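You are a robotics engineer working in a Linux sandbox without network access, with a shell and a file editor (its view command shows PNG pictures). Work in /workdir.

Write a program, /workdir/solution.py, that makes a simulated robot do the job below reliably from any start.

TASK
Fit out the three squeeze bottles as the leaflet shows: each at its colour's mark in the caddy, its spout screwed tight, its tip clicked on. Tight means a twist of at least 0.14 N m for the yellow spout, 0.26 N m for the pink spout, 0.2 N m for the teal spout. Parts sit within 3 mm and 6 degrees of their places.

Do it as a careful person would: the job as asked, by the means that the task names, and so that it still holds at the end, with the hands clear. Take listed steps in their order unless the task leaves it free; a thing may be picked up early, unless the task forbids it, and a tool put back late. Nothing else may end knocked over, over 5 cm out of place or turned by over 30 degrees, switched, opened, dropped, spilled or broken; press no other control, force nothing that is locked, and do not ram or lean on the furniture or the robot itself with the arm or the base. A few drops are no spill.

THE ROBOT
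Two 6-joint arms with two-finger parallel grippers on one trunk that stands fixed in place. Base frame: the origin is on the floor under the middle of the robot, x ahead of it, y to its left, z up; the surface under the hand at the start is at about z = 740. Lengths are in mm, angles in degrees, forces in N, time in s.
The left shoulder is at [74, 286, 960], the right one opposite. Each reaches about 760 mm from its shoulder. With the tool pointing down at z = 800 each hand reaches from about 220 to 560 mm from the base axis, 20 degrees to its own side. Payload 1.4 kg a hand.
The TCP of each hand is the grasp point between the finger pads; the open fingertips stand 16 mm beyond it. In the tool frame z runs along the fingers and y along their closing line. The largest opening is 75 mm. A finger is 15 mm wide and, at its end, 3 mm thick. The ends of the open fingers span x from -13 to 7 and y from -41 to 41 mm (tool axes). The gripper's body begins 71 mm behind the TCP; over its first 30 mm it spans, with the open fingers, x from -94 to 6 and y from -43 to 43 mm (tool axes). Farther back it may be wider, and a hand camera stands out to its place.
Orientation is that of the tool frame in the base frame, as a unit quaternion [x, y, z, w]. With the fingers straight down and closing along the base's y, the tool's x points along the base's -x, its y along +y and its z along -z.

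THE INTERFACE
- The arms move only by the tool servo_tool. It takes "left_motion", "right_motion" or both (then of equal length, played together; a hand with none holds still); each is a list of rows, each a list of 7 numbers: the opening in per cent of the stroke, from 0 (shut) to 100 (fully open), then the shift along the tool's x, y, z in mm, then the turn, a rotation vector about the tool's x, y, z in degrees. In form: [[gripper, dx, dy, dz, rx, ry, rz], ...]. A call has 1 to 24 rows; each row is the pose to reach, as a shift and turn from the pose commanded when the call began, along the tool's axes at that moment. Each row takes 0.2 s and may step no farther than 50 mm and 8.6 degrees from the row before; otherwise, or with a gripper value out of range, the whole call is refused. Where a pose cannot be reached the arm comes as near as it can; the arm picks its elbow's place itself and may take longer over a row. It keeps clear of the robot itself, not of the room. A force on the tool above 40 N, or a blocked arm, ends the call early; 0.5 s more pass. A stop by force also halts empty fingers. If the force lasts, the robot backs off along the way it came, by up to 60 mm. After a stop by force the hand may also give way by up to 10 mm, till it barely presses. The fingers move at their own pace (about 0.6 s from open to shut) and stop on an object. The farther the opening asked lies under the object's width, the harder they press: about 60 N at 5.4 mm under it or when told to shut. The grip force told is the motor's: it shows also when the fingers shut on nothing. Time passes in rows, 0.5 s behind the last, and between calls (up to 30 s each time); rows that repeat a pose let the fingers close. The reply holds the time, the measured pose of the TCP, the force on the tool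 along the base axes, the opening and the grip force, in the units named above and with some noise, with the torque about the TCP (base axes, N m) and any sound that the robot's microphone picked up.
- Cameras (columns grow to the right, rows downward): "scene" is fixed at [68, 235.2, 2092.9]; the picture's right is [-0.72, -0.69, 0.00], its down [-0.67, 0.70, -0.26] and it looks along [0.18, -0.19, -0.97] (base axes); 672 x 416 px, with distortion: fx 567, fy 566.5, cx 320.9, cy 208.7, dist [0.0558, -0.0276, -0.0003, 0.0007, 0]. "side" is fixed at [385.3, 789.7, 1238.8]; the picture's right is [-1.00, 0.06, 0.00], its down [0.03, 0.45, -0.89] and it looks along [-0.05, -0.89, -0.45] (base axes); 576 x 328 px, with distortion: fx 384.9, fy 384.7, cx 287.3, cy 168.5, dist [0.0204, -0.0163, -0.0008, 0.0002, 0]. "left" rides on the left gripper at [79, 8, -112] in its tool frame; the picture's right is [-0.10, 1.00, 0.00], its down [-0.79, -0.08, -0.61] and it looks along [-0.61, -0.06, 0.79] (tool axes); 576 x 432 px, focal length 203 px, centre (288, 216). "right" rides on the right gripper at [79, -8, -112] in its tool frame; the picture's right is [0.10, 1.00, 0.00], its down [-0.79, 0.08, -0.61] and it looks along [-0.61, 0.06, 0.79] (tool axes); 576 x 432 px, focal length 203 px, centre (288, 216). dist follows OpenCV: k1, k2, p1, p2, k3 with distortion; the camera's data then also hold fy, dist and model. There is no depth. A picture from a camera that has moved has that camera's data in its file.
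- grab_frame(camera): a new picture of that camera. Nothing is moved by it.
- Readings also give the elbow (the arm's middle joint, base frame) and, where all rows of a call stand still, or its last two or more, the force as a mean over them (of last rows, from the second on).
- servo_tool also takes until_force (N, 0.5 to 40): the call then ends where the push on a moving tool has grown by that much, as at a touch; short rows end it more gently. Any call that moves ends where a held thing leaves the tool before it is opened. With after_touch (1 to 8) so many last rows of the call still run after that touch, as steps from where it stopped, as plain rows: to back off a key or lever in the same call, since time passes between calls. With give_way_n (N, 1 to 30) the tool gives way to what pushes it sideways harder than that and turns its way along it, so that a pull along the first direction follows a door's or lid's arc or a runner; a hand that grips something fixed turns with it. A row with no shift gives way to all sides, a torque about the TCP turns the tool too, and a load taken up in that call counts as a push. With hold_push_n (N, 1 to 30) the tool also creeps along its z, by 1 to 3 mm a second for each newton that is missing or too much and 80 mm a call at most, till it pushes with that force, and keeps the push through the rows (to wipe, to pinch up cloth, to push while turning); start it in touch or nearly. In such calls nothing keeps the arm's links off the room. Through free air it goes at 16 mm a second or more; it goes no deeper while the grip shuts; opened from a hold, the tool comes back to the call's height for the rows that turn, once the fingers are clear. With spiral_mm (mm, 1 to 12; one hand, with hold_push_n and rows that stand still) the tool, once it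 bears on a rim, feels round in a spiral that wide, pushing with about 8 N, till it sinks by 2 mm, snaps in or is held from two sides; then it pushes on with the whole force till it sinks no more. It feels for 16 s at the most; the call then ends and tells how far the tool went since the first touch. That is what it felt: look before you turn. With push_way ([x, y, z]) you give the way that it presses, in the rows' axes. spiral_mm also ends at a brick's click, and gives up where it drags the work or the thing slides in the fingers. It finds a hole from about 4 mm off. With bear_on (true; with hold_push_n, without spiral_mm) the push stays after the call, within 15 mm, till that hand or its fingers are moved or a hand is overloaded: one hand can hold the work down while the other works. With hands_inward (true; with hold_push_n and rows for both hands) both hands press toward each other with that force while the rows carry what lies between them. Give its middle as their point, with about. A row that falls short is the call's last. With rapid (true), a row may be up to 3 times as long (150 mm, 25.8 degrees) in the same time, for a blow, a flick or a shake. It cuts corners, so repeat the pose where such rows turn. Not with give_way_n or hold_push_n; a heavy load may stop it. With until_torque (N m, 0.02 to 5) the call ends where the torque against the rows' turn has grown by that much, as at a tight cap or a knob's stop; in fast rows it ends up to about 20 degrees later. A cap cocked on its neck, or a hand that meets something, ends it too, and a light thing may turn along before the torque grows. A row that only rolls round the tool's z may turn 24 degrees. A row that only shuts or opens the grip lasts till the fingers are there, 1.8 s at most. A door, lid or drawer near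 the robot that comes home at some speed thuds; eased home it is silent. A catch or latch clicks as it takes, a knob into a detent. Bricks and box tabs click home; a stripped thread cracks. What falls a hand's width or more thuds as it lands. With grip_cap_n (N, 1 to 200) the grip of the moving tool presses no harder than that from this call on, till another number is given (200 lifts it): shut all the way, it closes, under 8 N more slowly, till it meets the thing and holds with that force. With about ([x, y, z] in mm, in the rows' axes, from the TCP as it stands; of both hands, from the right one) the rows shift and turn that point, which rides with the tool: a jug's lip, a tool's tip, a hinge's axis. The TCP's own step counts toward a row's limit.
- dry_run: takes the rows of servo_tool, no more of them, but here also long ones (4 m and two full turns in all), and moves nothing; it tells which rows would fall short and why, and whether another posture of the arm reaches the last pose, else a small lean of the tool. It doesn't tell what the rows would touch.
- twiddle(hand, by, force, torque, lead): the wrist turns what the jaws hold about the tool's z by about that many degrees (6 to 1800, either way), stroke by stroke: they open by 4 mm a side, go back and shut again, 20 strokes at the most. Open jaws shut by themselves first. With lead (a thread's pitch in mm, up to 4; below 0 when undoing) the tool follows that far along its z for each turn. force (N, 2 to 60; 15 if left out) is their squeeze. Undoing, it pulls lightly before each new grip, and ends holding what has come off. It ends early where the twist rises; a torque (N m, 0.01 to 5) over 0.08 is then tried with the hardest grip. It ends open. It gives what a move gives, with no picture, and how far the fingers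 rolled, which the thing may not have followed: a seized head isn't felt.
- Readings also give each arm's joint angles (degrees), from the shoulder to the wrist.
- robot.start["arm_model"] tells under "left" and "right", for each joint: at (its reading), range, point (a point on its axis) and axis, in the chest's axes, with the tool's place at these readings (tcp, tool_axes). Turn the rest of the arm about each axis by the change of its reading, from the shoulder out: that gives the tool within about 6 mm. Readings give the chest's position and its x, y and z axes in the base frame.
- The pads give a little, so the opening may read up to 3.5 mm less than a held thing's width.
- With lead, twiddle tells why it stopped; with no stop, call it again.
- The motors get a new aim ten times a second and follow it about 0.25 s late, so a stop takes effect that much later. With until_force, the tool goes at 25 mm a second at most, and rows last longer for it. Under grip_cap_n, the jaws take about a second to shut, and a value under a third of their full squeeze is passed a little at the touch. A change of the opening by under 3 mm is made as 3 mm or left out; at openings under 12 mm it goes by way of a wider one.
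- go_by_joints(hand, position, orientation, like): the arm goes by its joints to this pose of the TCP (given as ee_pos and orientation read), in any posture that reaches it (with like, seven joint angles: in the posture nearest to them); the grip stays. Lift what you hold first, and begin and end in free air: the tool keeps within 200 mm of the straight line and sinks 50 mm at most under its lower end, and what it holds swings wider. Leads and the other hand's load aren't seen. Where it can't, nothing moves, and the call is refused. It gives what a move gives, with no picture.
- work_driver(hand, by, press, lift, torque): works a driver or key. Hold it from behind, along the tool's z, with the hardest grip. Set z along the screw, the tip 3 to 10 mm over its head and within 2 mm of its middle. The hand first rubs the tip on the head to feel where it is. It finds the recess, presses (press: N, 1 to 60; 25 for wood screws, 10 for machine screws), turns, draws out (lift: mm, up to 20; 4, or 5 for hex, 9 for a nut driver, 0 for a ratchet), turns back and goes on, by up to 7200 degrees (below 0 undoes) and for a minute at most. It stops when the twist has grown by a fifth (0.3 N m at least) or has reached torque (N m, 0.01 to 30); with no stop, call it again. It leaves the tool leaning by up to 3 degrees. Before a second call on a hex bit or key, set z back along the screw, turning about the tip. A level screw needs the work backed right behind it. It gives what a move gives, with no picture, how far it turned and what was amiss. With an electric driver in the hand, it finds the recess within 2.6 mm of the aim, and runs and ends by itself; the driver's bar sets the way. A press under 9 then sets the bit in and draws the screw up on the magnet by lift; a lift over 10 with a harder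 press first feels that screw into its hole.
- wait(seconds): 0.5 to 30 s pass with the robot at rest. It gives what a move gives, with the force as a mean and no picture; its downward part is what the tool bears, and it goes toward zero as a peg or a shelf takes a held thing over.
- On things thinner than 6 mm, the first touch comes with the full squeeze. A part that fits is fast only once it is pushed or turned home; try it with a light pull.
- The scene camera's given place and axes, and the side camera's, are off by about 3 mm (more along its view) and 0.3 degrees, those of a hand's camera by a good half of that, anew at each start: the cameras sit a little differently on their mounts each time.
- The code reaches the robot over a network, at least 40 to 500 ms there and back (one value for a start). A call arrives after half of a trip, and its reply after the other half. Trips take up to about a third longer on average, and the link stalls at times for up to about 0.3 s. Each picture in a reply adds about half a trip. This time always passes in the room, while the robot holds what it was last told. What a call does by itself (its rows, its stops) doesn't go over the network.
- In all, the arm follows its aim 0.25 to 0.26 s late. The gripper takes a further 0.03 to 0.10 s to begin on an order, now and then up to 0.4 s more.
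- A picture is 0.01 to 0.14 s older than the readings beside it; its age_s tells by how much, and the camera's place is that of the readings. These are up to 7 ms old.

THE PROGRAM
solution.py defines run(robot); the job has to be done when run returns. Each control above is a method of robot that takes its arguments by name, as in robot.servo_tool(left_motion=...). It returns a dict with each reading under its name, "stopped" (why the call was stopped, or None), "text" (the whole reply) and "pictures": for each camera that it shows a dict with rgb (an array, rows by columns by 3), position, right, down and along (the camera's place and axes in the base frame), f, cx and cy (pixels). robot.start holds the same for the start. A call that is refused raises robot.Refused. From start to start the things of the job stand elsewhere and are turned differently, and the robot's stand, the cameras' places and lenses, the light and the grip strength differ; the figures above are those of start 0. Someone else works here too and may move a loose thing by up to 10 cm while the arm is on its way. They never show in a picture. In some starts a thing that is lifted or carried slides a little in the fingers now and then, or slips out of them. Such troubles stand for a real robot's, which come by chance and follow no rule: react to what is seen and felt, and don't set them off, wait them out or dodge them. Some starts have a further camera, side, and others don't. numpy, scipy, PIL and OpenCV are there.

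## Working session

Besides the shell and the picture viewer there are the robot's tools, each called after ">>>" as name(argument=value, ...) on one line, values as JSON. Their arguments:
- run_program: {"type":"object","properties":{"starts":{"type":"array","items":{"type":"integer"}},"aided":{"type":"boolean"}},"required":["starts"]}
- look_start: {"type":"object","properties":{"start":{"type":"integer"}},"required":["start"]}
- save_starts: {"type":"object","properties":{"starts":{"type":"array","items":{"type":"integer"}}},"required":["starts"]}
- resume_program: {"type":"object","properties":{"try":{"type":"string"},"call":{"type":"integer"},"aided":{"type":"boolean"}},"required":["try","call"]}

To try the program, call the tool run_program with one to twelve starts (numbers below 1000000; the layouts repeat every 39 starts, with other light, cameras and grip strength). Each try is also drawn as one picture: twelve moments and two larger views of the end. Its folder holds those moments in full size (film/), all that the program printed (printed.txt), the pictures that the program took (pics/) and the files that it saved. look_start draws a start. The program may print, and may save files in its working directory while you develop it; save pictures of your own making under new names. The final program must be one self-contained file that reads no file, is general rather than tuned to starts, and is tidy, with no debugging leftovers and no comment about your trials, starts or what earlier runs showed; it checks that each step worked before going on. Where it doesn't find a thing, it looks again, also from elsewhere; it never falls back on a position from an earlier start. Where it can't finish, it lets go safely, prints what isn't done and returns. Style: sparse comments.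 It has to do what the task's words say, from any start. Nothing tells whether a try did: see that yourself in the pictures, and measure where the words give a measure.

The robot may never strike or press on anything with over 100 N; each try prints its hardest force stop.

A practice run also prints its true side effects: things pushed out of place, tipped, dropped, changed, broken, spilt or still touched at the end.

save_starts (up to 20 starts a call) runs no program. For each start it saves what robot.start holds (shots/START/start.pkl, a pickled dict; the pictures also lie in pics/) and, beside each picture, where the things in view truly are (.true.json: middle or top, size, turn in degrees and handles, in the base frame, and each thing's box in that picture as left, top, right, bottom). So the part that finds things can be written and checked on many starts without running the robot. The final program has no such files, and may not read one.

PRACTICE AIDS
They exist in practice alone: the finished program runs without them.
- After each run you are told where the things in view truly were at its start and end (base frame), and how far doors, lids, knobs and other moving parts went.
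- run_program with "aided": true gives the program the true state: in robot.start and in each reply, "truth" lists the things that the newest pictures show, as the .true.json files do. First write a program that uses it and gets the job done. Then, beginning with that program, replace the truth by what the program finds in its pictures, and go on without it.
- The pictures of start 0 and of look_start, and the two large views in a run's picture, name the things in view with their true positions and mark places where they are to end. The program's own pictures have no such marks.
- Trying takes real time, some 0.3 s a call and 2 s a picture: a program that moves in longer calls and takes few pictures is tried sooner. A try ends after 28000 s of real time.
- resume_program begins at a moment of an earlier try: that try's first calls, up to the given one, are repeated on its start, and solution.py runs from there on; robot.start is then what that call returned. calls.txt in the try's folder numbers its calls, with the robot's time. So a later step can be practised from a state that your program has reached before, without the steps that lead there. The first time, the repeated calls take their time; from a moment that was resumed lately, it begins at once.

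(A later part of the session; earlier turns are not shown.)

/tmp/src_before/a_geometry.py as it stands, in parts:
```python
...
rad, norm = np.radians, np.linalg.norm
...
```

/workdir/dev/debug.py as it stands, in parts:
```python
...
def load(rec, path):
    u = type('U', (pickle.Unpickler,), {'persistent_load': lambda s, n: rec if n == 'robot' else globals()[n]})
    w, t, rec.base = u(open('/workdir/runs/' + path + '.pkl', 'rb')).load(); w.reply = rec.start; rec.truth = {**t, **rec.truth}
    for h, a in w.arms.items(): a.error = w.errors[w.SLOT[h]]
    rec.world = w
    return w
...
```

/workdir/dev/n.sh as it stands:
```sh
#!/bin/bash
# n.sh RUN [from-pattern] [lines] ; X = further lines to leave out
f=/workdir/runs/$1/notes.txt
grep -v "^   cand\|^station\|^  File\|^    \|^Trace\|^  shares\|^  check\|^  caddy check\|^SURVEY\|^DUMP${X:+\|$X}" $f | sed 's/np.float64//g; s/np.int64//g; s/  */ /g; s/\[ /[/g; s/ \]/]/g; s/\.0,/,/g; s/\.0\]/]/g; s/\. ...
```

```bash
cd /workdir/dev; cat src/k_fit.py debug.py e5.py e7.py
```

```text
# ---------------------------------------------------------------- fitting

THREAD, TWIST_MARGIN = 500, 0.18
PRESSING_GRIP, PRESSING_OPENING = (12, 0, 9), 24.0
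ASIDES = [(0, 0), (0, 0), (1.3, 0), (-1.3, 0), (0, 1.2), (0, -1.2), (2.6, 0), (-2.6, 0)]


def fit_upright(part, shot, mm):
    """Fits a part that stands upright at a known height, about so many millimetres from where it is taken to be."""
    return fit_part(part, part.T, [shot], lambda T: np.r_[(T[:3, 3] - part.T[:3, 3]) / [mm, mm, 0.1], T[:2, 2] / 0.004],
                    (2.5 * mm, 3, 2, 1.5), 0.1)


def measure_fitted(world, shot, colour):
    """Measures where a bottle stands in its hole; what is on it goes along."""
    stack = [part for part in (world.parts[colour, shape] for shape in HANDLING) if part.on_caddy is not None]
    for part in stack[:2]:
        old = part.T
        if showing(shot, part, old)[0] < 0.25:
            continue
        T, share = fit_upright(part, shot, 2)
        note('fitted', part, share, confirmed([shot], part, T), T[:3, 3] - old[:3, 3])
        if share > 0.2 and norm((T[:3, 3] - seat_of(world, part)[:3, 3])[:2]) < 4:
            for each in stack[stack.index(part):]:
                world.fix(each, shifted(each.T, (T[:3, 3] - old[:3, 3]) * [1, 1, 0]))
            world.note_solids(shot)


def lookouts(world, holder, tool):
    """Two postures of the free arm from which its camera sees the held part and the one under it from different sides."""
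    arm, part, found = world.other(holder), holder.held, []
    bodies = [holder.body(), holder.body(holder.solve(tool))]
    ways = sorted((far / 200 + abs(slope - 18) / 60 + abs(skew) / 150 + dip / 200, far, slope, skew, dip)
                  for far, slope, skew, dip in itertools.product((160, 200, 250, 320), (8, 18, 30, 42), (0, 20, -20, 38, -38), (0, 18)))
    for heading in range(0, 360, 15):
        for cost, far, slope, skew, dip in ways:
            R = attitude(heading + skew, 52 - slope + dip)
            T = pose(R, part.point(0) - far * direction(90 + slope, heading) - R @ arm.camera[:3, 3])
            a = arm.solve(T)
            if leeway(a) > 4 and all(world.gap(arm, a, opening=75, beside=body) > 16 for body in bodies):
                shot = world.foresee(arm, T)
                seen = min(in_view(shot, each, *outline(shot, each.shape, each.T)[:2]).mean() for each in (part, world.under(part)))
                if seen > 0.15:
                    found.append((cost + 0.5 / seen, heading, a))
                    break
    pairs = [(p[0] + q[0] + 2 / (abs(np.sin(rad(p[1] - q[1]))) + 0.01) + norm(p[2] - q[2]) / 4, p, q)
             for p, q in itertools.combinations(found, 2)]
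    for cost, p, q in sorted(pairs, key=lambda pair: pair[0])[:6]:
        if arm.route(arm.joints, p[2], 7) and arm.route(p[2], q[2], 7):
            note('lookouts', cost, p[:2], q[:2], [f[1] for f in found], desc(arm.tool(p[2])), desc(arm.tool(q[2])))
            return [p[2], q[2]]
    note('few lookouts', len(found))
    return list(itertools.islice((a for _, _, a in sorted(found, key=lambda f: f[0])[:4] if arm.route(arm.joints, a, 7)), 1))


def measure_over(world, holder, postures):
    """Measures the held part against the one under it, in pictures of both hands."""
    part, arm = holder.held, world.other(holder)
    under, shots = world.under(part), [world.look(holder)]
    measure_held(world, shots[0])
    if part.shape is BOTTLE:
        return
    for a in sorted(postures, key=lambda a: norm(a - arm.joints)):
        if np.abs(a - arm.joints).max() > rad(5):
            arm.opening = 75.0
            arm.travel(a)
        shots.append(world.look(arm))
    for shot in shots:
        sight = unit(under.middle - shot.eye)
        T, share = fit_part(under, under.T, [shot], lambda T: np.r_[(T[:3, 3] - under.T[:3, 3]) @ np.c_[np.eye(3) / 3, sight / 0.3],
                                                                    T[:2, 2] / 0.004], (6, 4, 2, 1.5), 0.05)
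        note('  under', share, T[:3, 3] - under.T[:3, 3])
        shot.T = shifted(shot.T, under.T[:3, 3] - T[:3, 3])
        world.note_solids(shot)
    old = part.T
    T, share = fit_part(part, old, shots, lambda T: np.r_[(T[:3, 3] - old[:3, 3]) / 3, (T[:3, 2] - old[:3, 2]) / 0.06],
                        (6, 4, 2.5, 1.5, 1.5), [1.0] + [0.05] * len(postures) if postures else 0.05)
    note('  over', share, T[:3, 3] - old[:3, 3], angle(T[:3, 2], old[:3, 2]), 'tilt', angle(T[:3, 2], UP), T[:3, 3] - under.T[:3, 3], truth(part), truth(under), 'call', len(REC[0].log))
    if share > 0.2:
        holder.grasp, part.T = inv(holder.tool()) @ T, T
    world.last_shots = [s.T for s in shots]


def at_rim(arm, tool, seat, slant, out, depth):
    """The tool's pose with the held part slanted toward the arm's side, so far out and with its low edge so deep."""
    side = unit(cross(UP, seat[:3, 3] - arm_base(arm.hand))) * np.sign(slant)
    height = HANDLING[arm.held.shape].entry + SPOUT_BORE * np.sin(rad(abs(slant))) - depth
    return tool_for(arm, pose(rot(cross(UP, side) * rad(abs(slant))), seat[:3, 3] + side * out + UP * height), tool)


def best_slant(world, arm, tool):
    """A spout has little play on its neck: it is hooked over it at a slant, where the arm can do that."""
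    part, seat = arm.held, seat_of(world, arm.held)
    for size in (16, 11) if part.shape is SPOUT else ():
        rooms = {slant: min(room_at(world, arm, [at_rim(arm, tool, seat, slant, out, depth) for out, depth in ((3, -9), (-4, 6))],
                                    (part, world.under(part)), arm.width, 3.0), 12)
                        + leeway(arm.solve(at_rim(arm, tool, seat, slant, 0, 0))) / 10 for slant in (size, -size)}
        if max(rooms.values()) > 3:
            return max(rooms, key=rooms.get)
    return 0


def nudge(arm, joint, way, mm):
    """Moves the held part's foot so far along a way by one joint alone, which friction cannot lead astray."""
    step = np.eye(6)[joint] * mm / (arm.levers(arm.joints, arm.grasp[:3, 3])[:3, joint] @ way)
    arm.follow([arm.joints + step * share for share in np.linspace(0, 1, int(abs(mm) / 2.5) + 2)[1:]], rest=2, learn=False)


def line_up(world, arm, tool, postures, slant, aside):
    """Brings the held part over the rim, so that the shoulder alone lowers it to where it goes in; gives that pose."""
    part = arm.held
    for _ in range(4):
        measure_over(world, arm, postures)
        foot, seat = arm.grasp[:3, 3], shifted(seat_of(world, part), [*aside, 0])
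        goal = at_rim(arm, tool, seat, slant, 3, 2 if slant else 0)
        swing = unit(arm.levers(arm.joints, foot)[:3, 1])
        over = shifted(goal, swing * 7 / swing[2])
        off, askew = norm(apply(over, foot) - part.point(0)), angle(over[:3, :3] @ arm.grasp[:3, 2], part.axis)
        if askew > 2.5 or off > 6:
            arm.line(over, 5, partly=True)
        miss = arm.settle(over, 0.8 if slant else 0.4, foot, swing, 0.15)
        note('  off', off, askew, miss)
        if off < (9 if slant else 4) and askew < 6 and miss < (1.3 if slant else 0.8):
            break
    return goal


def dip_onto(world, arm, tool, postures, slant, aside):
    """One try at putting the held part on; tells whether it went down."""
    part, entry = arm.held, HANDLING[arm.held.shape].entry
    goal = line_up(world, arm, tool, postures, slant, aside)
    seat = shifted(seat_of(world, part), [*aside, 0])
    above = lambda: part.T[2, 3] - seat[2, 3]
    rim = (goal @ arm.grasp)[2, 3] - seat[2, 3]
    if slant:
        for _ in range(3):
            if above() > rim:
                nudge(arm, 1, -UP, above() - rim + 1)
        note('  hooked', above() - rim, (part.T[:3, 3] - seat[:3, 3])[:2], truth(part), truth(world.under(part)))
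        nudge(arm, 0, -unit(part.axis * [1, 1, 0]), 7)
        note('  swept', above() - rim, (part.T[:3, 3] - seat[:3, 3])[:2], truth(part), truth(world.under(part)))
        nudge(arm, 1, -UP, 3)
        arm.line(at_rim(arm, tool, seat, np.sign(slant) * 0.1, -1.5, entry + 1), 2, partly=True)
    elif part.shape is BOTTLE:
        nudge(arm, 1, -UP, above() - rim + 3)
        arm.line(lifted(arm.tool(), 0.5 - above()), 4, partly=True)
    else:
        nudge(arm, 1, -UP, above() + 1)
    if 1.5 < above() < entry - 1:
        arm.bear(2, 3, 0)
    note('  dipped', above(), (part.T[:3, 3] - seat[:3, 3])[:2])
    world.loosen('caddy', 1.5, 1)
    if postures:
        measure_over(world, arm, [world.other(arm).joints])
        seat = seat_of(world, part)
    note('put', part, 'slant', slant, 'left', above(), (part.T[:3, 3] - seat[:3, 3])[:2], truth(part), truth(world.under(part)))
    if above() < 0.5 * entry and norm((part.T[:3, 3] - seat[:3, 3])[:2]) < 5:
        return True
    arm.line(lifted(arm.tool(), entry + 7 - above()), 4, partly=True)
    return False


def put_on(world, grasp, tool):
    """Puts the held part in its place, and tries again where it comes to rest on the rim."""
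    arm, part = grasp.arm, grasp.arm.held
    go(world, arm, lifted(tool, HANDLING[part.shape].entry + 12))
    slant = best_slant(world, arm, tool)
    if slant:
        arm.line(at_rim(arm, tool, seat_of(world, part), slant, 3, -9), 5, partly=True)
    postures = [] if part.shape is BOTTLE else lookouts(world, arm, tool)
    if not any(dip_onto(world, arm, tool, postures, slant, aside) for aside in ASIDES):
        raise Trouble(f'the {part} does not go on')


def leave(world, grasp):
    """Lets go of a part that is in its place."""
    arm, part = grasp.arm, grasp.arm.held
    arm.held = None
    world.fix(part, seat_of(world, part))
    arm.release(grasp.width + 9, HANDLING[part.shape].approach)
    shot = world.look(arm)
    measure_fitted(world, shot, part.colour)
    note('left', part, confirmed([shot], part, part.T), truth(part))


def turned(arm, T, part, degrees, step=7.0):
    """Joint angles for turning the tool from T clockwise about a part's axis."""
    S = pose(np.eye(3), part.T[:3, 3] - T[:3, 1] * local(T, part.T[:3, 3])[1])
    path = [arm.solve(S @ pose(rz(-rad(d)), [0, 0, 0]) @ inv(S) @ T) for d in np.linspace(0, degrees, int(abs(degrees) / step) + 2)]
    return list(itertools.takewhile(lambda a: leeway(a) > 0, path))


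def reach_for(world, grasp, part, heading, opening, approach):
    """Brings the open fingers around a part that is in the caddy."""
    def sight(shot):
        if shot:
            measure_fitted(world, shot, part.colour)
        return grasp.tool(plumb(part), heading)

    grasp.arm.opening = opening
    return close_in(world, grasp.arm, sight, grasp.point, approach)


def grip_fitted(grasp, part, force):
    width = grasp.arm.grip(0, grip_cap_n=force)
    grasp.arm.steadies = part
    if not grasp.width - 5 < width < grasp.width + 3:
        raise Trouble(f'the grip missed the {part}')


def turn_back(stroke, spout, heading):
    """Opens the fingers and turns them from a heading back to the stroke's start."""
    arm = stroke.grasp.arm
    arm.grip(TURNING_OPENING)
    tools = [stroke.grasp.tool(plumb(spout), h) for h in np.linspace(heading, stroke.start, int((stroke.start - heading) / 8) + 2)]
    arm.follow([a for a in map(arm.solve, tools[1:]) if leeway(a) > 0])
    return arm.settle(tools[-1], 1.5, stroke.grasp.point, tries=2)


def spin_on(world, spout):
    """Turns a spout down its thread; pressed into its hole, the bottle stays put till the spout seats."""
    stroke = min(filter(None, (best_stroke(world, arm, spout) for arm in world.arms.values())), key=lambda s: s.cost, default=None)
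    if not stroke:
        raise Trouble(f'no hand can turn the {spout}')
    arm, bottle = stroke.grasp.arm, world.under(spout)
    note('stroke', arm.hand, stroke.grasp.lean, stroke.start, stroke.span)
    reach_for(world, stroke.grasp, spout, stroke.start, TURNING_OPENING, HANDLING[SPOUT].approach)
    while True:
        grip_fitted(stroke.grasp, spout, 45)
        path = turned(arm, arm.tool(), spout, stroke.span)
        arm.follow(path[:1] * 2 + path, rest=2, learn=False, press=np.minimum(np.arange(1, len(path) + 3) * 4, 10))
        arm.bear(5, 0)
        spout.turn += stroke.span
        world.fix(spout, lifted(bottle.T, max(HANDLING[SPOUT].seat - spout.turn / 120, HANDLING[SPOUT].home)))
        note('spun', spout.turn, arm.width, apply(arm.tool(), stroke.grasp.point) - spout.point(stroke.grasp.height))
        if spout.turn >= THREAD:
            break
        turn_back(stroke, spout, stroke.start - stroke.span)
    arm.release(TURNING_OPENING, HANDLING[SPOUT].approach)
    world.loosen('caddy', 3, 2)
    measure_fitted(world, world.look(arm), spout.colour)
    note('spun on', truth(spout), truth(bottle))


def twist_felt(world):
    """The twist about the upright that both hands feel."""
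    return min(abs(arm.reading('ft_torque')[2]) for arm in world.arms.values())


def tighten(world, spout):
    """One hand holds the bottle while the other turns the spout, till both feel well over its twist."""
    slack, pairing = 0.0, best_pairing(world, spout.colour)
    if not pairing:
        slack, pairing = 2.5, best_pairing(world, spout.colour, 2.5)
    if not pairing:
        raise Trouble(f'the hands cannot both get at the {spout}')
    bottle, stroke, goal = world.under(spout), pairing.stroke, TWIST[spout.colour] + TWIST_MARGIN
    holder, arm = pairing.grasp.arm, stroke.grasp.arm
    note('PAIR', spout.colour, slack, pairing.cost, holder.hand, pairing.heading, pairing.grasp.lean, stroke.grasp.lean, stroke.start, stroke.span)
    reach_for(world, pairing.grasp, bottle, pairing.heading, HOLD_OPENING - 2 * slack, HOLD_APPROACH)
    grip_fitted(pairing.grasp, bottle, 35)
    reach_for(world, stroke.grasp, spout, stroke.start, TURNING_OPENING - 2 * slack, HANDLING[SPOUT].approach)
    for _ in range(int(THREAD / stroke.span) + 3):
        grip_fitted(stroke.grasp, spout, 60)
        path, twist = turned(arm, arm.tool(), spout, stroke.span, 3.0), 0.0
        while path and twist < goal:
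            count = int((goal - twist) / 0.07) + 1
            arm.follow(path[:count], rest=2, learn=False)
            path, twist = path[count:], twist_felt(world)
            note('  twist', twist, arm.reading('ft_torque')[2], holder.reading('ft_torque')[2], len(path))
        arm.bear(0)
        if twist >= goal:
            break
        turn_back(stroke, spout, stroke.start - stroke.span)
    arm.release(TURNING_OPENING - 2 * slack, HANDLING[SPOUT].approach)
    arm.park()
    holder.release(HOLD_OPENING - 2 * slack, HOLD_APPROACH)
    world.loosen('caddy', 3, 2)
    shot = world.look(holder)
    measure_fitted(world, shot, spout.colour)
    gap = standing_off(world, shot, spout)
    note('tightened', twist, gap, world.heard, truth(spout), truth(bottle))
    if twist < goal or gap > 3:
        raise Trouble(f'the {spout} does not come tight')


def standing_off(world, shot, part):
    """How far a part sits above its home on the one under it, as seen from the side."""
    rises = []
    for each in world.under(part), part:
        T, share = fit_part(each, each.T, [shot], lambda T: np.r_[(T[:3, 3] - each.T[:3, 3]) / [0.5, 0.5, 6], T[:2, 2] / 0.02],
                            (8, 5, 3, 2, 1.5), 0.05)
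        rises.append(T[2, 3] - home_of(world, each)[2, 3] if share > 0.2 else 0.0)
        note('  rise', each, share, rises[-1])
    return rises[1] - rises[0]


def best_press(world, tip):
    """The grasp and tool's pose by which a tip is best pushed home, or None."""
    options = []
    for arm, lean in itertools.product(world.arms.values(), (0, 10, 20, 30, 40)):
        grasp = Grasp(arm, TIP, lean, PRESSING_GRIP)
        found = best_tool(world, grasp, tip, plumb(tip), range(0, 360, 10), 5, -6.0, 5.0)
        if found:
            options.append((found[0] + lean / 30, grasp, bearing(found[1][:3, 1]) - 90))
    return min(options, key=lambda o: o[0], default=None)


def click_on(world, tip):
    """Grips a tip from above and pushes it down, harder and harder, till it clicks."""
    press = best_press(world, tip)
    if not press:
        raise Trouble(f'no hand can push the {tip} home')
    _, grasp, heading = press
    arm, world.heard = grasp.arm, ''
    reach_for(world, grasp, tip, heading, PRESSING_OPENING, HANDLING[TIP].approach)
    grip_fitted(grasp, tip, 60)
    z0 = arm.tool()[:3, 3]; note('PRESS', arm.hand, grasp.lean, heading, truth(tip), truth(world.under(tip)))
    for push in range(6, 39, 4):
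        arm.bear(push - 2, push)
        F = force(arm); world.snap(arm); note('  press', push, arm.tool()[:3, 3] - z0, F.round(), arm.width, world.heard, truth(tip), truth(world.under(tip)))
        if 'click' in world.heard:
            break
    arm.bear(push / 2, 0)
    arm.release(PRESSING_OPENING, HANDLING[TIP].approach)
    world.fix(tip, home_of(world, tip))
    shot = world.look(arm)
    note('pressed', standing_off(world, shot, tip), truth(tip), truth(world.under(tip)))
import pickle, time, traceback
np.set_printoptions(precision=2, suppress=True, linewidth=170)


class Recorder:
    def __init__(s, robot):
        s.robot, s.start, s.Refused, s.log, s.truth = robot, robot.start, robot.Refused, [], {}
        s.base = 0; s.world = None; REC[0] = s; s.keep('start', {}, robot.start)

    def keep(s, name, k, r):
        for t in r.get('truth', []):
            s.truth[t['name']] = t
        r = dict(r)
        if 'pictures' in r:
            r['pictures'] = {c: dict(p, rgb=cv2.imencode('.png', p['rgb'])[1]) for c, p in r['pictures'].items() if c in SIDE}
        if s.world and s.log and not isinstance(s.log[-1][2], str): s.log[-1][2]['_state'] = state(s.world)
        s.log.append((name, k, r))

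    def __getattr__(s, name):
        def call(**k):
            try:
                r = getattr(s.robot, name)(**k)
            except s.Refused as e:
                s.log.append((name, k, str(e)))
                raise
            s.keep(name, k, r)
            return r
        return call

    def save(s):
        pickle.dump(s.log, open('log.pkl', 'wb'))


def true_frame(w, rec):
    """Takes the program's frame to the true one, by the board."""
    b = rec.truth['bottle board']; B = w.places['board']
    T = pose(rz(rad(b['yaw'])), b['centre'])
    if T[:3, 0] @ B[:3, 0] < 0: T = T @ pose(rz(np.pi), [0, 0, 0])
    return T @ inv(B)


def compare(w, rec, parts=None):
    G = true_frame(w, rec); out = []
    for p in parts or w.parts.values():
        t = rec.truth.get(str(p).replace('bottle', 'squeeze bottle'))
        if p.T is None or t is None: out.append(f'{p}: {"NOT FOUND" if p.T is None else "no truth"}'); continue
        out.append('%s: %.2f %s t%d/%d' % (p, getattr(p, 'score', 0), (apply(G, p.middle) - t['centre']).round(1), round(p.tilt), t['tilt']))
    if not parts:
        t = rec.truth['bottle caddy']; C = G @ w.places['caddy']
        out.append('caddy %s yaw %.1f t%.0f/%d' % ((C[:3, 3] - t['centre']).round(1), (np.degrees(np.arctan2(C[1, 0], C[0, 0])) - t['yaw'] + 180) % 360 - 180, angle(C[:3, 2], UP), t['tilt']))
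    return ' | '.join(out)


NOTES = []


def note(*a):
    NOTES.append(' '.join('%.2f' % x if isinstance(x, float) else str(np.round(x, 1)) if isinstance(x, np.ndarray) else str(x) for x in a))


def save_notes():
    open('notes.txt', 'w').write('\n'.join(NOTES) + '\n')


REC = [None]
def truth(p):
    t = REC[0] and REC[0].truth.get(str(p).replace('bottle', 'squeeze bottle'))
    return 'true %s y%d t%d' % (t['centre'], t['yaw'], t['tilt']) if t else ''
def desc(T): return '%s l%d' % (T[:3, 3].round().astype(int), angle(-T[:3, 2], UP) * np.sign(-T[2, 0]))
def describe(w, part, m, last):
    note('MOVE', part, 'last' if last else 'via', m.grasp.arm.hand, round(m.grasp.lean), m.grasp.point, desc(m.pick), '>', desc(m.place), 'cost', m.cost, 'call', len(REC[0].log) if REC[0] else '', truth(part))
def snapshot(shot, point):
    if not hasattr(shot, 'rgb'): return ''
    u, v = shot.project(point).round().astype(int); name = 'snap%d.png' % len(NOTES)
    cv2.imwrite(name, cv2.getRectSubPix(shot.rgb, (40, 40), (float(u), float(v)))[..., ::-1]); return name


class Keep(pickle.Pickler):
    def persistent_id(s, o):
        if isinstance(o, Recorder): return 'robot'
        if isinstance(o, Shape): return o.name.upper()
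        if isinstance(o, type) and globals().get(o.__name__) is o: return o.__name__
def dump(w, tag):
    reply, w.reply = w.reply, None
    with open(tag + '.pkl', 'wb') as f: Keep(f).dump((w, REC[0].truth, REC[0].base + len(REC[0].log) - 1))
    w.reply = reply; note('DUMP', tag, 'call', REC[0].base + len(REC[0].log) - 1, 't', reply['time_s']); save_notes()
def load(rec, path):
    u = type('U', (pickle.Unpickler,), {'persistent_load': lambda s, n: rec if n == 'robot' else globals()[n]})
    w, t, rec.base = u(open('/workdir/runs/' + path + '.pkl', 'rb')).load(); w.reply = rec.start; rec.truth = {**t, **rec.truth}
    for h, a in w.arms.items(): a.error = w.errors[w.SLOT[h]]
    rec.world = w
    return w
def sounds(r): return {k[-22:]: v for k, v in r.items() if v and 'allow' not in k and not k.startswith(('left_', 'right_', 'chest', 'time', 'text', 'truth', 'pictures', '_'))}
def force(arm): r = arm.world.reply; return np.array(r.get(arm.hand + '_mean force', r[arm.hand + '_wrist_force']))
def stage_mark(w, shape):
    if REC[0] and not any(p.on_caddy is not None for p in w.parts.values() if p.shape is shape): dump(w, shape.name)
def trouble_mark(w, t): note('TROUBLE', t, 'call', REC[0].base + len(REC[0].log) - 1, traceback.extract_tb(t.__traceback__)[-2].name); save_notes()
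def state(w):
    return dict(parts={str(p): p.T for p in w.parts.values() if p.T is not None}, places=dict(w.places), tools={h: a.tool() for h, a in w.arms.items()},
                shot=getattr(w, 'last_shot_T', None), shots=getattr(w, 'last_shots', None), errors=w.errors.copy())
_look, _init = World.look, World.__init__
def _looking(w, arm, **k):
    shot = _look(w, arm, **k); w.last_shot_T = shot.T; return shot
def _starting(w, robot):
    _init(w, robot); robot.world = w
World.look, World.__init__ = _looking, _starting
job = run
def run(robot):
    rec = Recorder(robot)
    try: job(rec)
    except Exception: note(traceback.format_exc()[-700:])
    finally: rec.save(); save_notes()
ROUNDS = 5
_tighten, _click = tighten, click_on
def tighten(w, s): dump(w, 'spun_' + s.colour); _tighten(w, s)
def click_on(w, s): dump(w, 'tip_' + s.colour); _click(w, s)
_work = work
def work(w):
    if not hasattr(w, 'only'): w.only = list(HOLES)[int(abs(w.places['board'][0, 3]) * 10) % 3]; note('ONLY', w.only)
    for p in w.parts.values():
        if p.colour != w.only: p.done = True
    _work(w)
ROUNDS = 4
_t2 = tighten
def tighten(w, s):
    if best_pairing(w, s.colour, 2.5): _t2(w, s)
    else: note('SKIP tighten')
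```

```bash
cd /workdir/runs; for d in 026_*; do echo "== $d"; grep -h "^tightened\|^  rise\|SKIP\|^PAIR\|^put .*spout" $d/notes.txt | sed 's/np.float64//g; s/  */ /g' | cut -c1-150; done
```

```text
== 026_start1
put teal spout slant 16 left -1.39 [1.4 3.2] true [461.0, 75.0, 875.0] y-97 t2 true [462.0, 74.0, 810.0] y-176 t2
PAIR teal 0.00 3.85 right 290 -62 8 79.29 70.00
 rise teal bottle 0.36 1.06
 rise teal spout 0.66 -0.79
tightened 0.62 -1.86 true [462.0, 72.0, 870.0] y50 t0 true [462.0, 72.0, 809.0] y151 t0
== 026_start10
put pink spout slant -16 left 0.52 [1.5 1. ] true [382.0, 13.0, 875.0] y156 t1 true [381.0, 13.0, 810.0] y-75 t1
SKIP tighten
== 026_start14
put pink spout slant 16 left 1.97 [ 0.6 -1.8] true [401.0, 56.0, 875.0] y-60 t0 true [401.0, 56.0, 810.0] y116 t0
PAIR pink 0.00 3.22 right 295 -62 0 73.38 50.00
 rise pink bottle 0.70 1.96
 rise pink spout 0.69 -0.00
tightened 0.46 -1.96 true [401.0, 56.0, 870.0] y92 t0 true [401.0, 56.0, 809.0] y82 t0
== 026_start19
put teal spout slant -16 left 1.34 [ 1.4 -0.3] true [358.0, 14.0, 875.0] y91 t2 true [358.0, 13.0, 810.0] y89 t2
PAIR teal 0.00 4.17 right 305 -62 0 65.39 30.00
 rise teal bottle 0.55 1.52
 rise teal spout 0.54 -0.60
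tightened 0.39 -2.12 true [357.0, 12.0, 870.0] y-116 t0 true [357.0, 12.0, 809.0] y55 t0
== 026_start20
put yellow spout slant 16 left 0.06 [1.6 1.6] true [345.0, 3.0, 875.0] y-117 t1 true [344.0, 3.0, 810.0] y0 t1
SKIP tighten
== 026_start21
put teal spout slant 16 left 8.87 [-1.3 0.9] true [480.0, -35.0, 884.0] y-18 t1 true [479.0, -35.0, 811.0] y-6 t4
put teal spout slant 16 left 2.46 [-0.7 -1.1] true [480.0, -38.0, 875.0] y-18 t0 true [479.0, -38.0, 810.0] y-6 t0
PAIR teal 0.00 5.59 right 285 -62 36 -59.30 30.00
 rise teal bottle 0.38 2.40
 rise teal spout 0.60 -0.27
tightened 0.39 -2.67 thudthud true [479.0, -37.0, 870.0] y133 t0 true [479.0, -37.0, 809.0] y-41 t0
== 026_start23
put yellow spout slant -16 left 1.53 [ 0.3 -0.7] true [455.0, 66.0, 875.0] y145 t1 true [454.0, 66.0, 810.0] y151 t1
PAIR yellow 0.00 3.25 right 295 -62 0 78.92 50.00
 rise yellow bottle 0.64 2.15
 rise yellow spout 0.73 -0.07
tightened 0.43 -2.22 true [453.0, 66.0, 870.0] y-68 t0 true [453.0, 66.0, 809.0] y117 t0
== 026_start4
put teal spout slant -16 left 0.63 [ 0.4 -1.2] true [432.0, 6.0, 875.0] y-53 t2 true [433.0, 7.0, 810.0] y-35 t2
PAIR teal 0.00 4.44 right 155 -62 8 -59.09 60.00
 rise teal bottle 0.25 0.20
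 rise teal spout 0.39 -1.58
tightened 0.38 -1.78 true [433.0, 8.0, 870.0] y97 t0 true [433.0, 8.0, 809.0] y-69 t0
== 026_start5
put yellow spout slant -16 left 10.52 [0.4 2.5] true [473.0, 62.0, 884.0] y157 t2 true [472.0, 59.0, 810.0] y42 t2
put yellow spout slant -16 left 10.20 [ 2.2 -1.6] true [474.0, 59.0, 884.0] y157 t2 true [472.0, 61.0, 810.0] y43 t1
put yellow spout slant -16 left 1.30 [ 1.6 -1.3] true [475.0, 59.0, 877.0] y157 t10 true [472.0, 60.0, 810.0] y42 t0
PAIR yellow 0.00 3.83 right 290 -62 0 80.40 30.00
 rise yellow bottle 0.71 2.22
 rise yellow spout 0.72 -0.16
tightened 0.60 -2.38 true [471.0, 60.0, 870.0] y-51 t0 true [471.0, 60.0, 809.0] y10 t0
== 026_start6
put yellow spout slant 16 left 1.51 [-2. -1.1] true [426.0, -93.0, 875.0] y-69 t2 true [427.0, -92.0, 810.0] y-112 t2
PAIR yellow 0.00 2.99 left 65 -62 0 -20.96 60.00
 rise yellow bottle 0.48 2.15
 rise yellow spout 0.61 -0.34
tightened 0.60 -2.49 true [426.0, -93.0, 870.0] y77 t0 true [426.0, -93.0, 809.0] y-146 t0
 rise yellow spout 0.86 0.38
 rise yellow tip 0.71 -0.75
== 026_start8
put pink spout slant -16 left 0.10 [ 2. -0.2] true [468.0, -67.0, 875.0] y131 t1 true [466.0, -67.0, 810.0] y-122 t1
PAIR pink 0.00 3.63 left 205 -62 8 120.83 70.00
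 rise pink bottle 0.79 1.42
 rise pink spout 0.79 0.33
tightened 0.50 -1.09 true [466.0, -67.0, 870.0] y-78 t0 true [466.0, -67.0, 809.0] y-156 t0
== 026_start9
put yellow spout slant 16 left -0.25 [1.7 1.7] true [500.0, 65.0, 875.0] y52 t2 true [499.0, 63.0, 810.0] y33 t2
PAIR yellow 0.00 5.41 left 75 -62 36 89.66 30.00
 rise yellow bottle 0.62 2.63
 rise yellow spout 0.71 0.64
tightened 0.32 -1.99 true [498.0, 60.0, 870.0] y-153 t0 true [498.0, 60.0, 809.0] y1 t0
```

```bash
cd /workdir/runs; for d in 026_*; do echo "== $d $(grep -h '^  twist' $d/notes.txt | awk '{printf "%s(%s,%s) ", $2,$3,$4}' | cut -c1-420)"; done; cat 026_start21/printed.txt | tail -20; ../dev/n.sh 026_start21 ONLY 70 | grep "MOVE\|TROUBLE\|down\|STOPP"
```

```text
== 026_start1 0.30(0.32,-0.30) 0.36(0.37,-0.36) 0.36(0.39,-0.36) 0.32(0.41,-0.32) 0.62(0.71,-0.62) 
== 026_start10 
== 026_start14 0.37(0.37,-0.41) 0.46(0.49,-0.46) 
== 026_start19 0.24(0.26,-0.24) 0.39(0.42,-0.39) 
== 026_start20 
== 026_start21 0.30(0.35,-0.30) 0.39(0.42,-0.39) 
== 026_start23 0.19(0.21,-0.19) 0.26(0.27,-0.26) 0.22(0.29,-0.22) 0.43(0.50,-0.43) 
== 026_start4 0.28(0.34,-0.28) 0.35(0.40,-0.35) 0.38(0.38,-0.38) 
== 026_start5 0.14(0.16,-0.14) 0.24(0.29,-0.24) 0.24(0.26,-0.24) 0.60(0.62,-0.60) 
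== 026_start6 0.16(0.21,-0.16) 0.21(0.21,-0.23) 0.25(0.30,-0.25) 0.60(0.71,-0.60) 
== 026_start8 0.42(0.45,-0.42) 0.43(0.46,-0.43) 0.50(0.53,-0.50) 
== 026_start9 0.25(0.26,-0.25) 0.32(0.32,-0.33) 
[ WARN:0@150.303] global loadsave.cpp:1063 imwrite_ Unsupported depth image for selected encoder is fallbacked to CV_8U.
Trouble: no free way for the right arm
Not found: yellow spout
Trouble: the right arm was stopped
Not found: yellow spout
Trouble: the right arm was stopped
Not found: yellow spout
Trouble: the right arm was stopped
Not done: teal tip
MOVE ptip via right -90 [0 0 11] [295 -38 757] l0 > [279 -62 757] l0 cost 5.46 call 31 true [296, -31, 746] y167 t88
down ptip 1.90 740.65 89.11
caddy down [421.2 -9.3 766.7] [2.1 2.2 0.6]
MOVE tbottle last left 20 [0 0 4] [358 177 819] l20 > [475 -37 827] l20 cost 1.79 call 78 true [358, 179, 801] y16 t0
MOVE tspout via right 65 [0 0 8.5] [406 -264 773] l-26 > [421 -270 766] l53 cost 5.03 call 121 true [416, -259, 765] y-57 t90
down tspout 2.93 749.95 11.58
MOVE tspout last right 0 [0 0 8.5] [436 -269 766] l0 > [476 -37 871] l0 cost 2.02 call 148 true [434, -265, 770] y-158 t0
```

```bash
cd /workdir/runs/026_start21; ls; cat > /workdir/dev/t43.py <<'E'
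import pickle,sys,numpy as np
log=pickle.load(open('/workdir/runs/%s/log.pkl'%sys.argv[1],'rb'))
name=sys.argv[2]; last=None
for i,(n,k,r) in enumerate(log):
    if isinstance(r,str): print(i,'REFUSED',r[:80]); continue
    if r.get('heard'): print(i,n,'heard',r['heard'],r['time_s'])
    for t in r.get('truth',[]):
        if t['name']==name:
            c=(t['centre'],t['yaw'],t['tilt'])
            if last is None or np.linalg.norm(np.subtract(c[0],last[0]))>4 or abs(c[1]-last[1])>15: print(i,r.get('time_s'),c); last=c
E
python /workdir/dev/t43.py 026_start21 "yellow spout"; grep "SURVEY" notes.txt | cut -c1-700 | head -2
```

```text
bottle.pkl
calls.txt
film
film.png
log.pkl
notes.txt
pics
printed.txt
snap179.png
snap61.png
snap63.png
solution.py
spout.pkl
spun_teal.pkl
tip.pkl
tip_teal.pkl
0 0.0 ([479.0, -354.0, 765.0], -164.0, 90)
39 107.1 ([479.0, -354.0, 765.0], -84.0, 90)
40 108.3 ([447.0, -488.0, 756.0], -112.0, 90)
41 109.7 ([384.0, -637.0, 756.0], -113.0, 90)
42 servo_tool heard thud 111.0
42 111.0 ([378.0, -754.0, 116.0], -38.0, 119)
43 servo_tool heard thud 112.2
43 112.2 ([747.0, -844.0, 25.0], 170.0, 21)
44 113.6 ([737.0, -843.0, 21.0], 157.0, 0)
510 servo_tool heard snap 923.2
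SURVEY [] pink bottle: 0.65 [1.1 0.3 0.3] t0/0 | yellow bottle: 0.68 [ 1.  -0.   0.3] t90/90 | teal bottle: 0.61 [0.6 1.1 0.5] t0/0 | pink spout: 0.74 [-0.7  0.  -0.5] t90/90 | yellow spout: 0.73 [ 0.2 -0.7 -0.7] t90/90 | teal spout: 0.73 [ 0.  -0.3 -0.4] t89/90 | pink tip: 0.77 [ 0.6  0.6 -0.3] t90/88 | yellow tip: 0.67 [-0.7  1.1  0. ] t0/0 | teal tip: 0.71 [-0.8  0.7  0.1] t90/90 | caddy [ 0.  -0.1 -0.5] yaw -0.3 t0/0
SURVEY ['yellow spout'] pink bottle: 0.65 [1.3 0.2 0.3] t0/0 | yellow bottle: 0.68 [ 1.5 -0.5 -0. ] t90/90 | teal bottle: 0.61 [0.2 0.5 0. ] t0/0 | pink spout: 0.74 [ 0.1 -0.6 -0.6] t90/90 | yellow spout: NOT FOUND | teal spout: 0.73 [ 1.5  1.3 -0.5] t0/0 | pink tip: 0.77 [ 0.6 -0.1 -0.5] t90/90 | yellow tip: 0.67 [-0.5  0.6 -0. ] t0/0 | teal tip: 0.71 [ 1.5  1.3 -0. ] t0/0 | caddy [ 0.2  0.3 -0.5] yaw -0.6 t0/0
```

```bash
cd /workdir/runs/026_start21; sed -n 28,48p calls.txt | cut -c1-140; cat > /workdir/dev/t44.py <<'E'
import pickle,sys,numpy as np
np.set_printoptions(precision=0,suppress=True)
log=pickle.load(open('/workdir/runs/%s/log.pkl'%sys.argv[1],'rb'))
for i in range(int(sys.argv[2]),int(sys.argv[3])):
    n,k,r=log[i]
    if isinstance(r,str): continue
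    t=[t for t in r.get('truth',[]) if t['name']==sys.argv[4]]
    print(i,n,[ (kk,len(v)) if isinstance(v,list) else v for kk,v in k.items()],r.get('time_s'),r.get('left_ee_pos'),r.get('right_ee_pos'),t and (t[0]['centre'],t[0]['yaw'],t[0]['tilt']))
E
python /workdir/dev/t44.py 026_start21 1 43 "yellow spout" | cut -c1-200; python - <<'E'
import pickle
log=pickle.load(open('/workdir/runs/026_start21/log.pkl','rb'))
for t in log[0][2]['truth']: print(t['name'],t.get('centre'),t.get('yaw'),t.get('tilt'))
E
```

```text
28 79.0 s servo_tool
29 80.4 s servo_tool
30 80.4 s grab_frame
31 94.2 s servo_tool
32 95.2 s servo_tool
33 100.6 s servo_tool
34 100.6 s grab_frame
35 102.6 s servo_tool
36 102.6 s grab_frame
37 104.2 s servo_tool
38 105.3 s servo_tool
39 107.1 s servo_tool
40 108.3 s servo_tool
41 109.7 s servo_tool
42 111.0 s servo_tool
43 112.2 s servo_tool
44 113.6 s servo_tool
45 115.6 s servo_tool
46 115.6 s grab_frame
47 117.9 s servo_tool
48 117.9 s grab_frame
1 grab_frame ['left'] None None None ([479.0, -354.0, 765.0], -164.0, 90)
2 grab_frame ['right'] None None None ([479.0, -354.0, 765.0], -164.0, 90)
3 servo_tool [('right_motion', 10)] 2.9 [268.5, 51.9, 977.8] [262.4, -469.8, 1038.1] ([479.0, -354.0, 765.0], -164.0, 90)
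4 servo_tool [('left_motion', 8)] 5.1 [268.7, 111.6, 975.3] [262.6, -470.1, 1038.2] ([479.0, -354.0, 765.0], -164.0, 90)
5 grab_frame ['left'] None None None ([479.0, -354.0, 765.0], -164.0, 90)
6 servo_tool [('left_motion', 14)] 8.7 [292.2, 339.3, 985.8] [262.9, -470.6, 1038.5] ([479.0, -354.0, 765.0], -164.0, 90)
7 grab_frame ['left'] None None None ([479.0, -354.0, 765.0], -164.0, 90)
8 servo_tool [('left_motion', 8)] 11.0 [401.4, 338.6, 959.8] [263.0, -470.8, 1038.7] ([479.0, -354.0, 765.0], -164.0, 90)
9 grab_frame ['left'] None None None ([479.0, -354.0, 765.0], -164.0, 90)
10 servo_tool [('left_motion', 13)] 14.5 [400.5, 229.7, 954.3] [263.1, -471.1, 1038.9] ([479.0, -354.0, 765.0], -164.0, 90)
11 grab_frame ['left'] None None None ([479.0, -354.0, 765.0], -164.0, 90)
12 servo_tool [('left_motion', 16)] 18.4 [382.5, 110.2, 958.8] [262.9, -471.3, 1038.8] ([479.0, -354.0, 765.0], -164.0, 90)
13 grab_frame ['left'] None None None ([479.0, -354.0, 765.0], -164.0, 90)
14 servo_tool [('left_motion', 16)] 22.3 [259.9, 469.4, 1037.8] [263.0, -471.5, 1039.0] ([479.0, -354.0, 765.0], -164.0, 90)
15 servo_tool [('right_motion', 18)] 26.5 [260.1, 469.6, 1038.3] [266.6, -110.5, 972.1] ([479.0, -354.0, 765.0], -164.0, 90)
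16 grab_frame ['right'] None None None ([479.0, -354.0, 765.0], -164.0, 90)
17 servo_tool [('right_motion', 14)] 30.0 [260.1, 469.8, 1038.7] [291.5, -341.6, 986.3] ([479.0, -354.0, 765.0], -164.0, 90)
18 grab_frame ['right'] None None None ([479.0, -354.0, 765.0], -164.0, 90)
19 servo_tool [('right_motion', 8)] 32.4 [260.0, 469.7, 1039.0] [399.6, -338.6, 964.8] ([479.0, -354.0, 765.0], -164.0, 90)
20 grab_frame ['right'] None None None ([479.0, -354.0, 765.0], -164.0, 90)
21 servo_tool [('right_motion', 13)] 35.7 [260.0, 469.9, 1039.3] [399.8, -230.4, 953.6] ([479.0, -354.0, 765.0], -164.0, 90)
22 grab_frame ['right'] None None None ([479.0, -354.0, 765.0], -164.0, 90)
23 servo_tool [('right_motion', 16)] 39.6 [260.1, 470.2, 1039.7] [383.8, -110.8, 960.1] ([479.0, -354.0, 765.0], -164.0, 90)
24 grab_frame ['right'] None None None ([479.0, -354.0, 765.0], -164.0, 90)
25 servo_tool [('right_motion', 19)] 68.0 [260.0, 470.8, 1041.6] [285.3, -58.1, 776.7] ([479.0, -354.0, 765.0], -164.0, 90)
26 grab_frame ['right'] None None None ([479.0, -354.0, 765.0], -164.0, 90)
27 servo_tool [('right_motion', 23)] 73.5 [260.0, 470.9, 1041.9] [260.7, -468.8, 1039.6] ([479.0, -354.0, 765.0], -164.0, 90)
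28 servo_tool [('left_motion', 24)] 79.0 [301.8, 4.5, 786.8] [260.2, -469.0, 1040.2] ([479.0, -354.0, 765.0], -164.0, 90)
29 servo_tool [('left_motion', 4)] 80.4 [303.5, 2.1, 774.4] [260.2, -469.1, 1040.4] ([479.0, -354.0, 765.0], -164.0, 90)
30 grab_frame ['left'] None None None ([479.0, -354.0, 765.0], -164.0, 90)
31 servo_tool [('left_motion', 24)] 94.2 [273.3, 464.8, 1032.6] [260.2, -469.9, 1041.8] ([479.0, -354.0, 765.0], -164.0, 90)
32 servo_tool [('left_motion', 2)] 95.2 [261.7, 468.7, 1038.5] [260.2, -469.9, 1041.9] ([479.0, -354.0, 765.0], -164.0, 90)
33 servo_tool [('right_motion', 24)] 100.6 [261.5, 468.9, 1039.2] [288.2, -25.6, 788.9] ([479.0, -354.0, 765.0], -164.0, 90)
34 grab_frame ['right'] None None None ([479.0, -354.0, 765.0], -164.0, 90)
35 servo_tool [('right_motion', 6)] 102.6 [261.5, 469.1, 1039.4] [291.4, -24.4, 770.1] ([479.0, -354.0, 765.0], -164.0, 90)
36 grab_frame ['right'] None None None ([479.0, -354.0, 765.0], -164.0, 90)
37 servo_tool [('right_motion', 4)] 104.2 [261.5, 469.1, 1039.6] [289.6, -25.0, 770.5] ([479.0, -354.0, 765.0], -164.0, 90)
38 servo_tool [('right_motion', 3)] 105.3 [261.5, 469.2, 1039.7] [288.3, -27.9, 770.8] ([479.0, -354.0, 765.0], -164.0, 90)
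39 servo_tool [('right_motion', 6)] 107.1 [261.7, 469.4, 1039.9] [287.3, -28.1, 756.5] ([479.0, -354.0, 765.0], -84.0, 90)
40 servo_tool [('right_motion', 3)] 108.3 [261.6, 469.5, 1040.0] [287.9, -28.3, 757.0] ([447.0, -488.0, 756.0], -112.0, 90)
41 servo_tool [('right_motion', 4)] 109.7 [261.6, 469.6, 1040.2] [287.9, -27.1, 756.8] ([384.0, -637.0, 756.0], -113.0, 90)
42 servo_tool [('right_motion', 4)] 111.0 [261.6, 469.7, 1040.3] [287.5, -26.4, 756.6] ([378.0, -754.0, 116.0], -38.0, 119)
bottle caddy [474.0, -92.0, 767.0] -80.0 0
yellow squeeze bottle [576.0, 83.0, 761.0] 89.0 90
pink squeeze bottle [474.0, 183.0, 801.0] -37.0 0
teal squeeze bottle [358.0, 179.0, 801.0] 16.0 0
yellow spout [479.0, -354.0, 765.0] -164.0 90
yellow tip [347.0, -142.0, 758.0] -91.0 0
pink spout [338.0, -224.0, 765.0] -76.0 90
pink tip [296.0, -31.0, 746.0] 167.0 88
teal spout [415.0, -257.0, 765.0] 33.0 90
teal tip [387.0, -69.0, 755.0] 17.0 90
bottle board [408.0, -72.0, 744.0] -91.0 0
```

```bash
cd /workdir; python dev/t43.py 026_start21 "bottle board"; ls shots | wc -l; python - <<'E'
import json,glob,numpy as np
for s in range(39):
    T={}
    for f in glob.glob('/workdir/shots/%d/pics/*.true.json'%s):
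        d=json.load(open(f)); 
        for t in (d if isinstance(d,list) else d.get('things',d.get('truth'))): T[t['name']]=t
    b=T['bottle board']; a=np.radians(b['yaw']); R=np.array([[np.cos(a),np.sin(a)],[-np.sin(a),np.cos(a)]])
    out=[]
    for n,t in T.items():
        if 'board' in n or 'caddy' in n or 'leaflet' in n or 'tilt' not in t: continue
        q=R@(np.array(t['centre'][:2])-b['centre'][:2]); e=(np.abs(q)-[280,100]).max()
        if abs(e)<9: out.append('%s e%.0f z%d t%d'%(n,e,t['centre'][2],t['tilt']))
    if out: print(s,out)
E
```

```text
0 0.0 ([408.0, -72.0, 744.0], -91.0, 0)
42 servo_tool heard thud 111.0
43 servo_tool heard thud 112.2
510 servo_tool heard snap 923.2
40
0 ['pink tip e-2 z755 t90']
3 ['teal tip e8 z750 t127']
4 ['pink squeeze bottle e-9 z801 t0', 'yellow spout e-7 z765 t90', 'teal spout e-8 z765 t90']
5 ['pink spout e-4 z765 t90']
7 ['pink squeeze bottle e-4 z801 t0', 'yellow spout e4 z756 t90', 'teal spout e-3 z765 t90']
9 ['pink squeeze bottle e-3 z801 t0', 'yellow tip e-5 z755 t90']
11 ['teal spout e3 z756 t90']
13 ['teal tip e-6 z755 t90']
14 ['teal spout e6 z755 t92']
15 ['pink squeeze bottle e-6 z801 t0', 'teal squeeze bottle e-2 z801 t0']
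16 ['pink squeeze bottle e-3 z801 t0', 'teal tip e-5 z755 t90']
17 ['pink tip e-1 z755 t90']
19 ['teal squeeze bottle e-8 z801 t0', 'yellow spout e6 z756 t90', 'yellow tip e-6 z755 t88', 'teal spout e-7 z765 t90']
21 ['yellow spout e1 z765 t90']
23 ['yellow squeeze bottle e-2 z801 t0']
24 ['teal squeeze bottle e-3 z801 t0', 'teal spout e-8 z765 t90']
25 ['teal spout e-0 z765 t90']
26 ['teal squeeze bottle e-3 z801 t0']
27 ['yellow spout e-4 z765 t90']
28 ['teal squeeze bottle e-8 z801 t0']
29 ['pink squeeze bottle e-2 z801 t0', 'yellow spout e-9 z765 t90']
30 ['pink spout e-8 z765 t90', 'pink tip e-7 z755 t90', 'teal tip e-3 z755 t90']
34 ['pink spout e-2 z765 t90']
35 ['teal spout e-5 z765 t90']
37 ['yellow squeeze bottle e-4 z801 t0', 'pink tip e-7 z755 t90']
38 ['yellow spout e-3 z765 t90']
```

```bash
cd /workdir/runs; ls -d *start21 *start25 *start60 *start64 2>/dev/null; for d in *start21; do echo $d; [ -f $d/log.pkl ] && python ../dev/t43.py $d "yellow spout" | head -5; tail -1 $d/calls.txt; done; for d in 026_*; do for c in yellow pink teal; do python ../dev/t43.py $d "$c spout" | grep -v heard | head -3 | awk -v d=$d -v c=$c '{s=s" | "$0} END{if(NR>1)print d,c,s}'; done; done | cut -c1-200
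```

```text
026_start21
026_start21
0 0.0 ([479.0, -354.0, 765.0], -164.0, 90)
39 107.1 ([479.0, -354.0, 765.0], -84.0, 90)
40 108.3 ([447.0, -488.0, 756.0], -112.0, 90)
41 109.7 ([384.0, -637.0, 756.0], -113.0, 90)
42 servo_tool heard thud 111.0
671 1186.7 s servo_tool
026_start1 teal  | 0 0.0 ([448.0, -119.0, 765.0], 11.0, 90) | 116 229.3 ([445.0, -118.0, 789.0], 7.0, 91) | 118 235.2 ([460.0, 82.0, 893.0], -96.0, 4)
026_start10 yellow  | 0 0.0 ([372.0, -233.0, 765.0], 165.0, 90) | 81 199.1 ([373.0, -230.0, 765.0], 75.0, 90)
026_start10 pink  | 0 0.0 ([289.0, -150.0, 765.0], 12.0, 90) | 81 199.1 ([288.0, -148.0, 765.0], 102.0, 90) | 145 310.5 ([290.0, -147.0, 789.0], 109.0, 89)
026_start10 teal  | 0 0.0 ([445.0, -96.0, 765.0], -83.0, 90) | 81 199.1 ([448.0, -96.0, 765.0], 6.0, 90)
026_start14 pink  | 0 0.0 ([337.0, -95.0, 765.0], -65.0, 90) | 218 468.6 ([374.0, -166.0, 765.0], -25.0, 90) | 256 534.9 ([373.0, -163.0, 789.0], -25.0, 89)
026_start19 teal  | 0 0.0 ([508.0, -78.0, 765.0], -4.0, 90) | 170 379.0 ([509.0, -76.0, 785.0], -9.0, 89) | 172 385.2 ([385.0, -19.0, 900.0], 50.0, 71)
026_start20 yellow  | 0 0.0 ([446.0, -359.0, 752.0], -152.0, 118) | 196 428.2 ([449.0, -358.0, 779.0], -151.0, 118) | 199 439.2 ([350.0, -2.0, 955.0], -115.0, 17)
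026_start20 pink  | 0 0.0 ([326.0, -189.0, 765.0], 134.0, 90) | 37 98.8 ([327.0, -187.0, 765.0], 44.0, 90)
026_start20 teal  | 0 0.0 ([462.0, -173.0, 765.0], 180.0, 90) | 37 98.8 ([462.0, -171.0, 765.0], 90.0, 90) | 128 321.3 ([381.0, -175.0, 765.0], 103.0, 90)
026_start21 yellow  | 0 0.0 ([479.0, -354.0, 765.0], -164.0, 90) | 39 107.1 ([479.0, -354.0, 765.0], -84.0, 90) | 40 108.3 ([447.0, -488.0, 756.0], -112.0, 90)
026_start21 pink  | 0 0.0 ([338.0, -224.0, 765.0], -76.0, 90) | 39 107.1 ([338.0, -224.0, 765.0], 10.0, 90)
026_start21 teal  | 0 0.0 ([415.0, -257.0, 765.0], 33.0, 90) | 39 107.1 ([415.0, -257.0, 765.0], -52.0, 90) | 136 260.6 ([420.0, -258.0, 791.0], -59.0, 90)
026_start23 yellow  | 0 0.0 ([440.0, -185.0, 765.0], -84.0, 90) | 34 89.6 ([442.0, -184.0, 765.0], 5.0, 90) | 142 284.8 ([442.0, -184.0, 789.0], 9.0, 89)
026_start23 pink  | 0 0.0 ([373.0, -155.0, 765.0], 107.0, 90) | 34 89.6 ([376.0, -155.0, 765.0], 18.0, 90)
026_start4 teal  | 0 0.0 ([453.0, -258.0, 765.0], 33.0, 90) | 133 347.9 ([402.0, -184.0, 762.0], 83.0, 113) | 175 432.5 ([400.0, -186.0, 786.0], 74.0, 118)
026_start5 yellow  | 0 0.0 ([427.0, -284.0, 765.0], 114.0, 90) | 162 349.2 ([426.0, -284.0, 766.0], 90.0, 86) | 163 351.3 ([426.0, -284.0, 791.0], 89.0, 86)
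026_start6 yellow  | 0 0.0 ([345.0, -228.0, 752.0], 43.0, 118) | 212 523.6 ([346.0, -228.0, 777.0], 42.0, 118) | 214 530.4 ([359.0, -221.0, 774.0], -91.0, 118)
026_start6 pink  | 0 0.0 ([282.0, -57.0, 765.0], -147.0, 90) | 35 105.0 ([281.0, -58.0, 765.0], 22.0, 90) | 36 107.4 ([279.0, -59.0, 789.0], 39.0, 89)
026_start6 teal  | 0 0.0 ([347.0, -13.0, 765.0], 149.0, 90) | 54 147.3 ([347.0, -13.0, 765.0], 76.0, 90) | 55 149.7 ([348.0, -12.0, 789.0], 77.0, 90)
026_start8 yellow  | 0 0.0 ([501.0, -308.0, 765.0], 144.0, 90) | 34 93.8 ([500.0, -310.0, 765.0], -129.0, 90)
026_start8 pink  | 0 0.0 ([353.0, -231.0, 765.0], 16.0, 90) | 34 93.8 ([354.0, -233.0, 765.0], -73.0, 90) | 110 254.3 ([357.0, -232.0, 791.0], -81.0, 89)
026_start8 teal  | 0 0.0 ([468.0, -226.0, 765.0], 119.0, 90) | 34 93.8 ([471.0, -225.0, 765.0], 31.0, 90)
026_start9 yellow  | 0 0.0 ([454.0, -208.0, 765.0], 58.0, 90) | 33 92.5 ([457.0, -209.0, 765.0], -31.0, 90) | 152 362.6 ([458.0, -208.0, 791.0], -34.0, 90)
026_start9 pink  | 0 0.0 ([399.0, -159.0, 765.0], 1.0, 90) | 33 92.5 ([399.0, -157.0, 765.0], 90.0, 90)
026_start9 teal  | 0 0.0 ([469.0, -109.0, 765.0], -64.0, 90) | 33 92.5 ([471.0, -108.0, 765.0], 25.0, 90)
```

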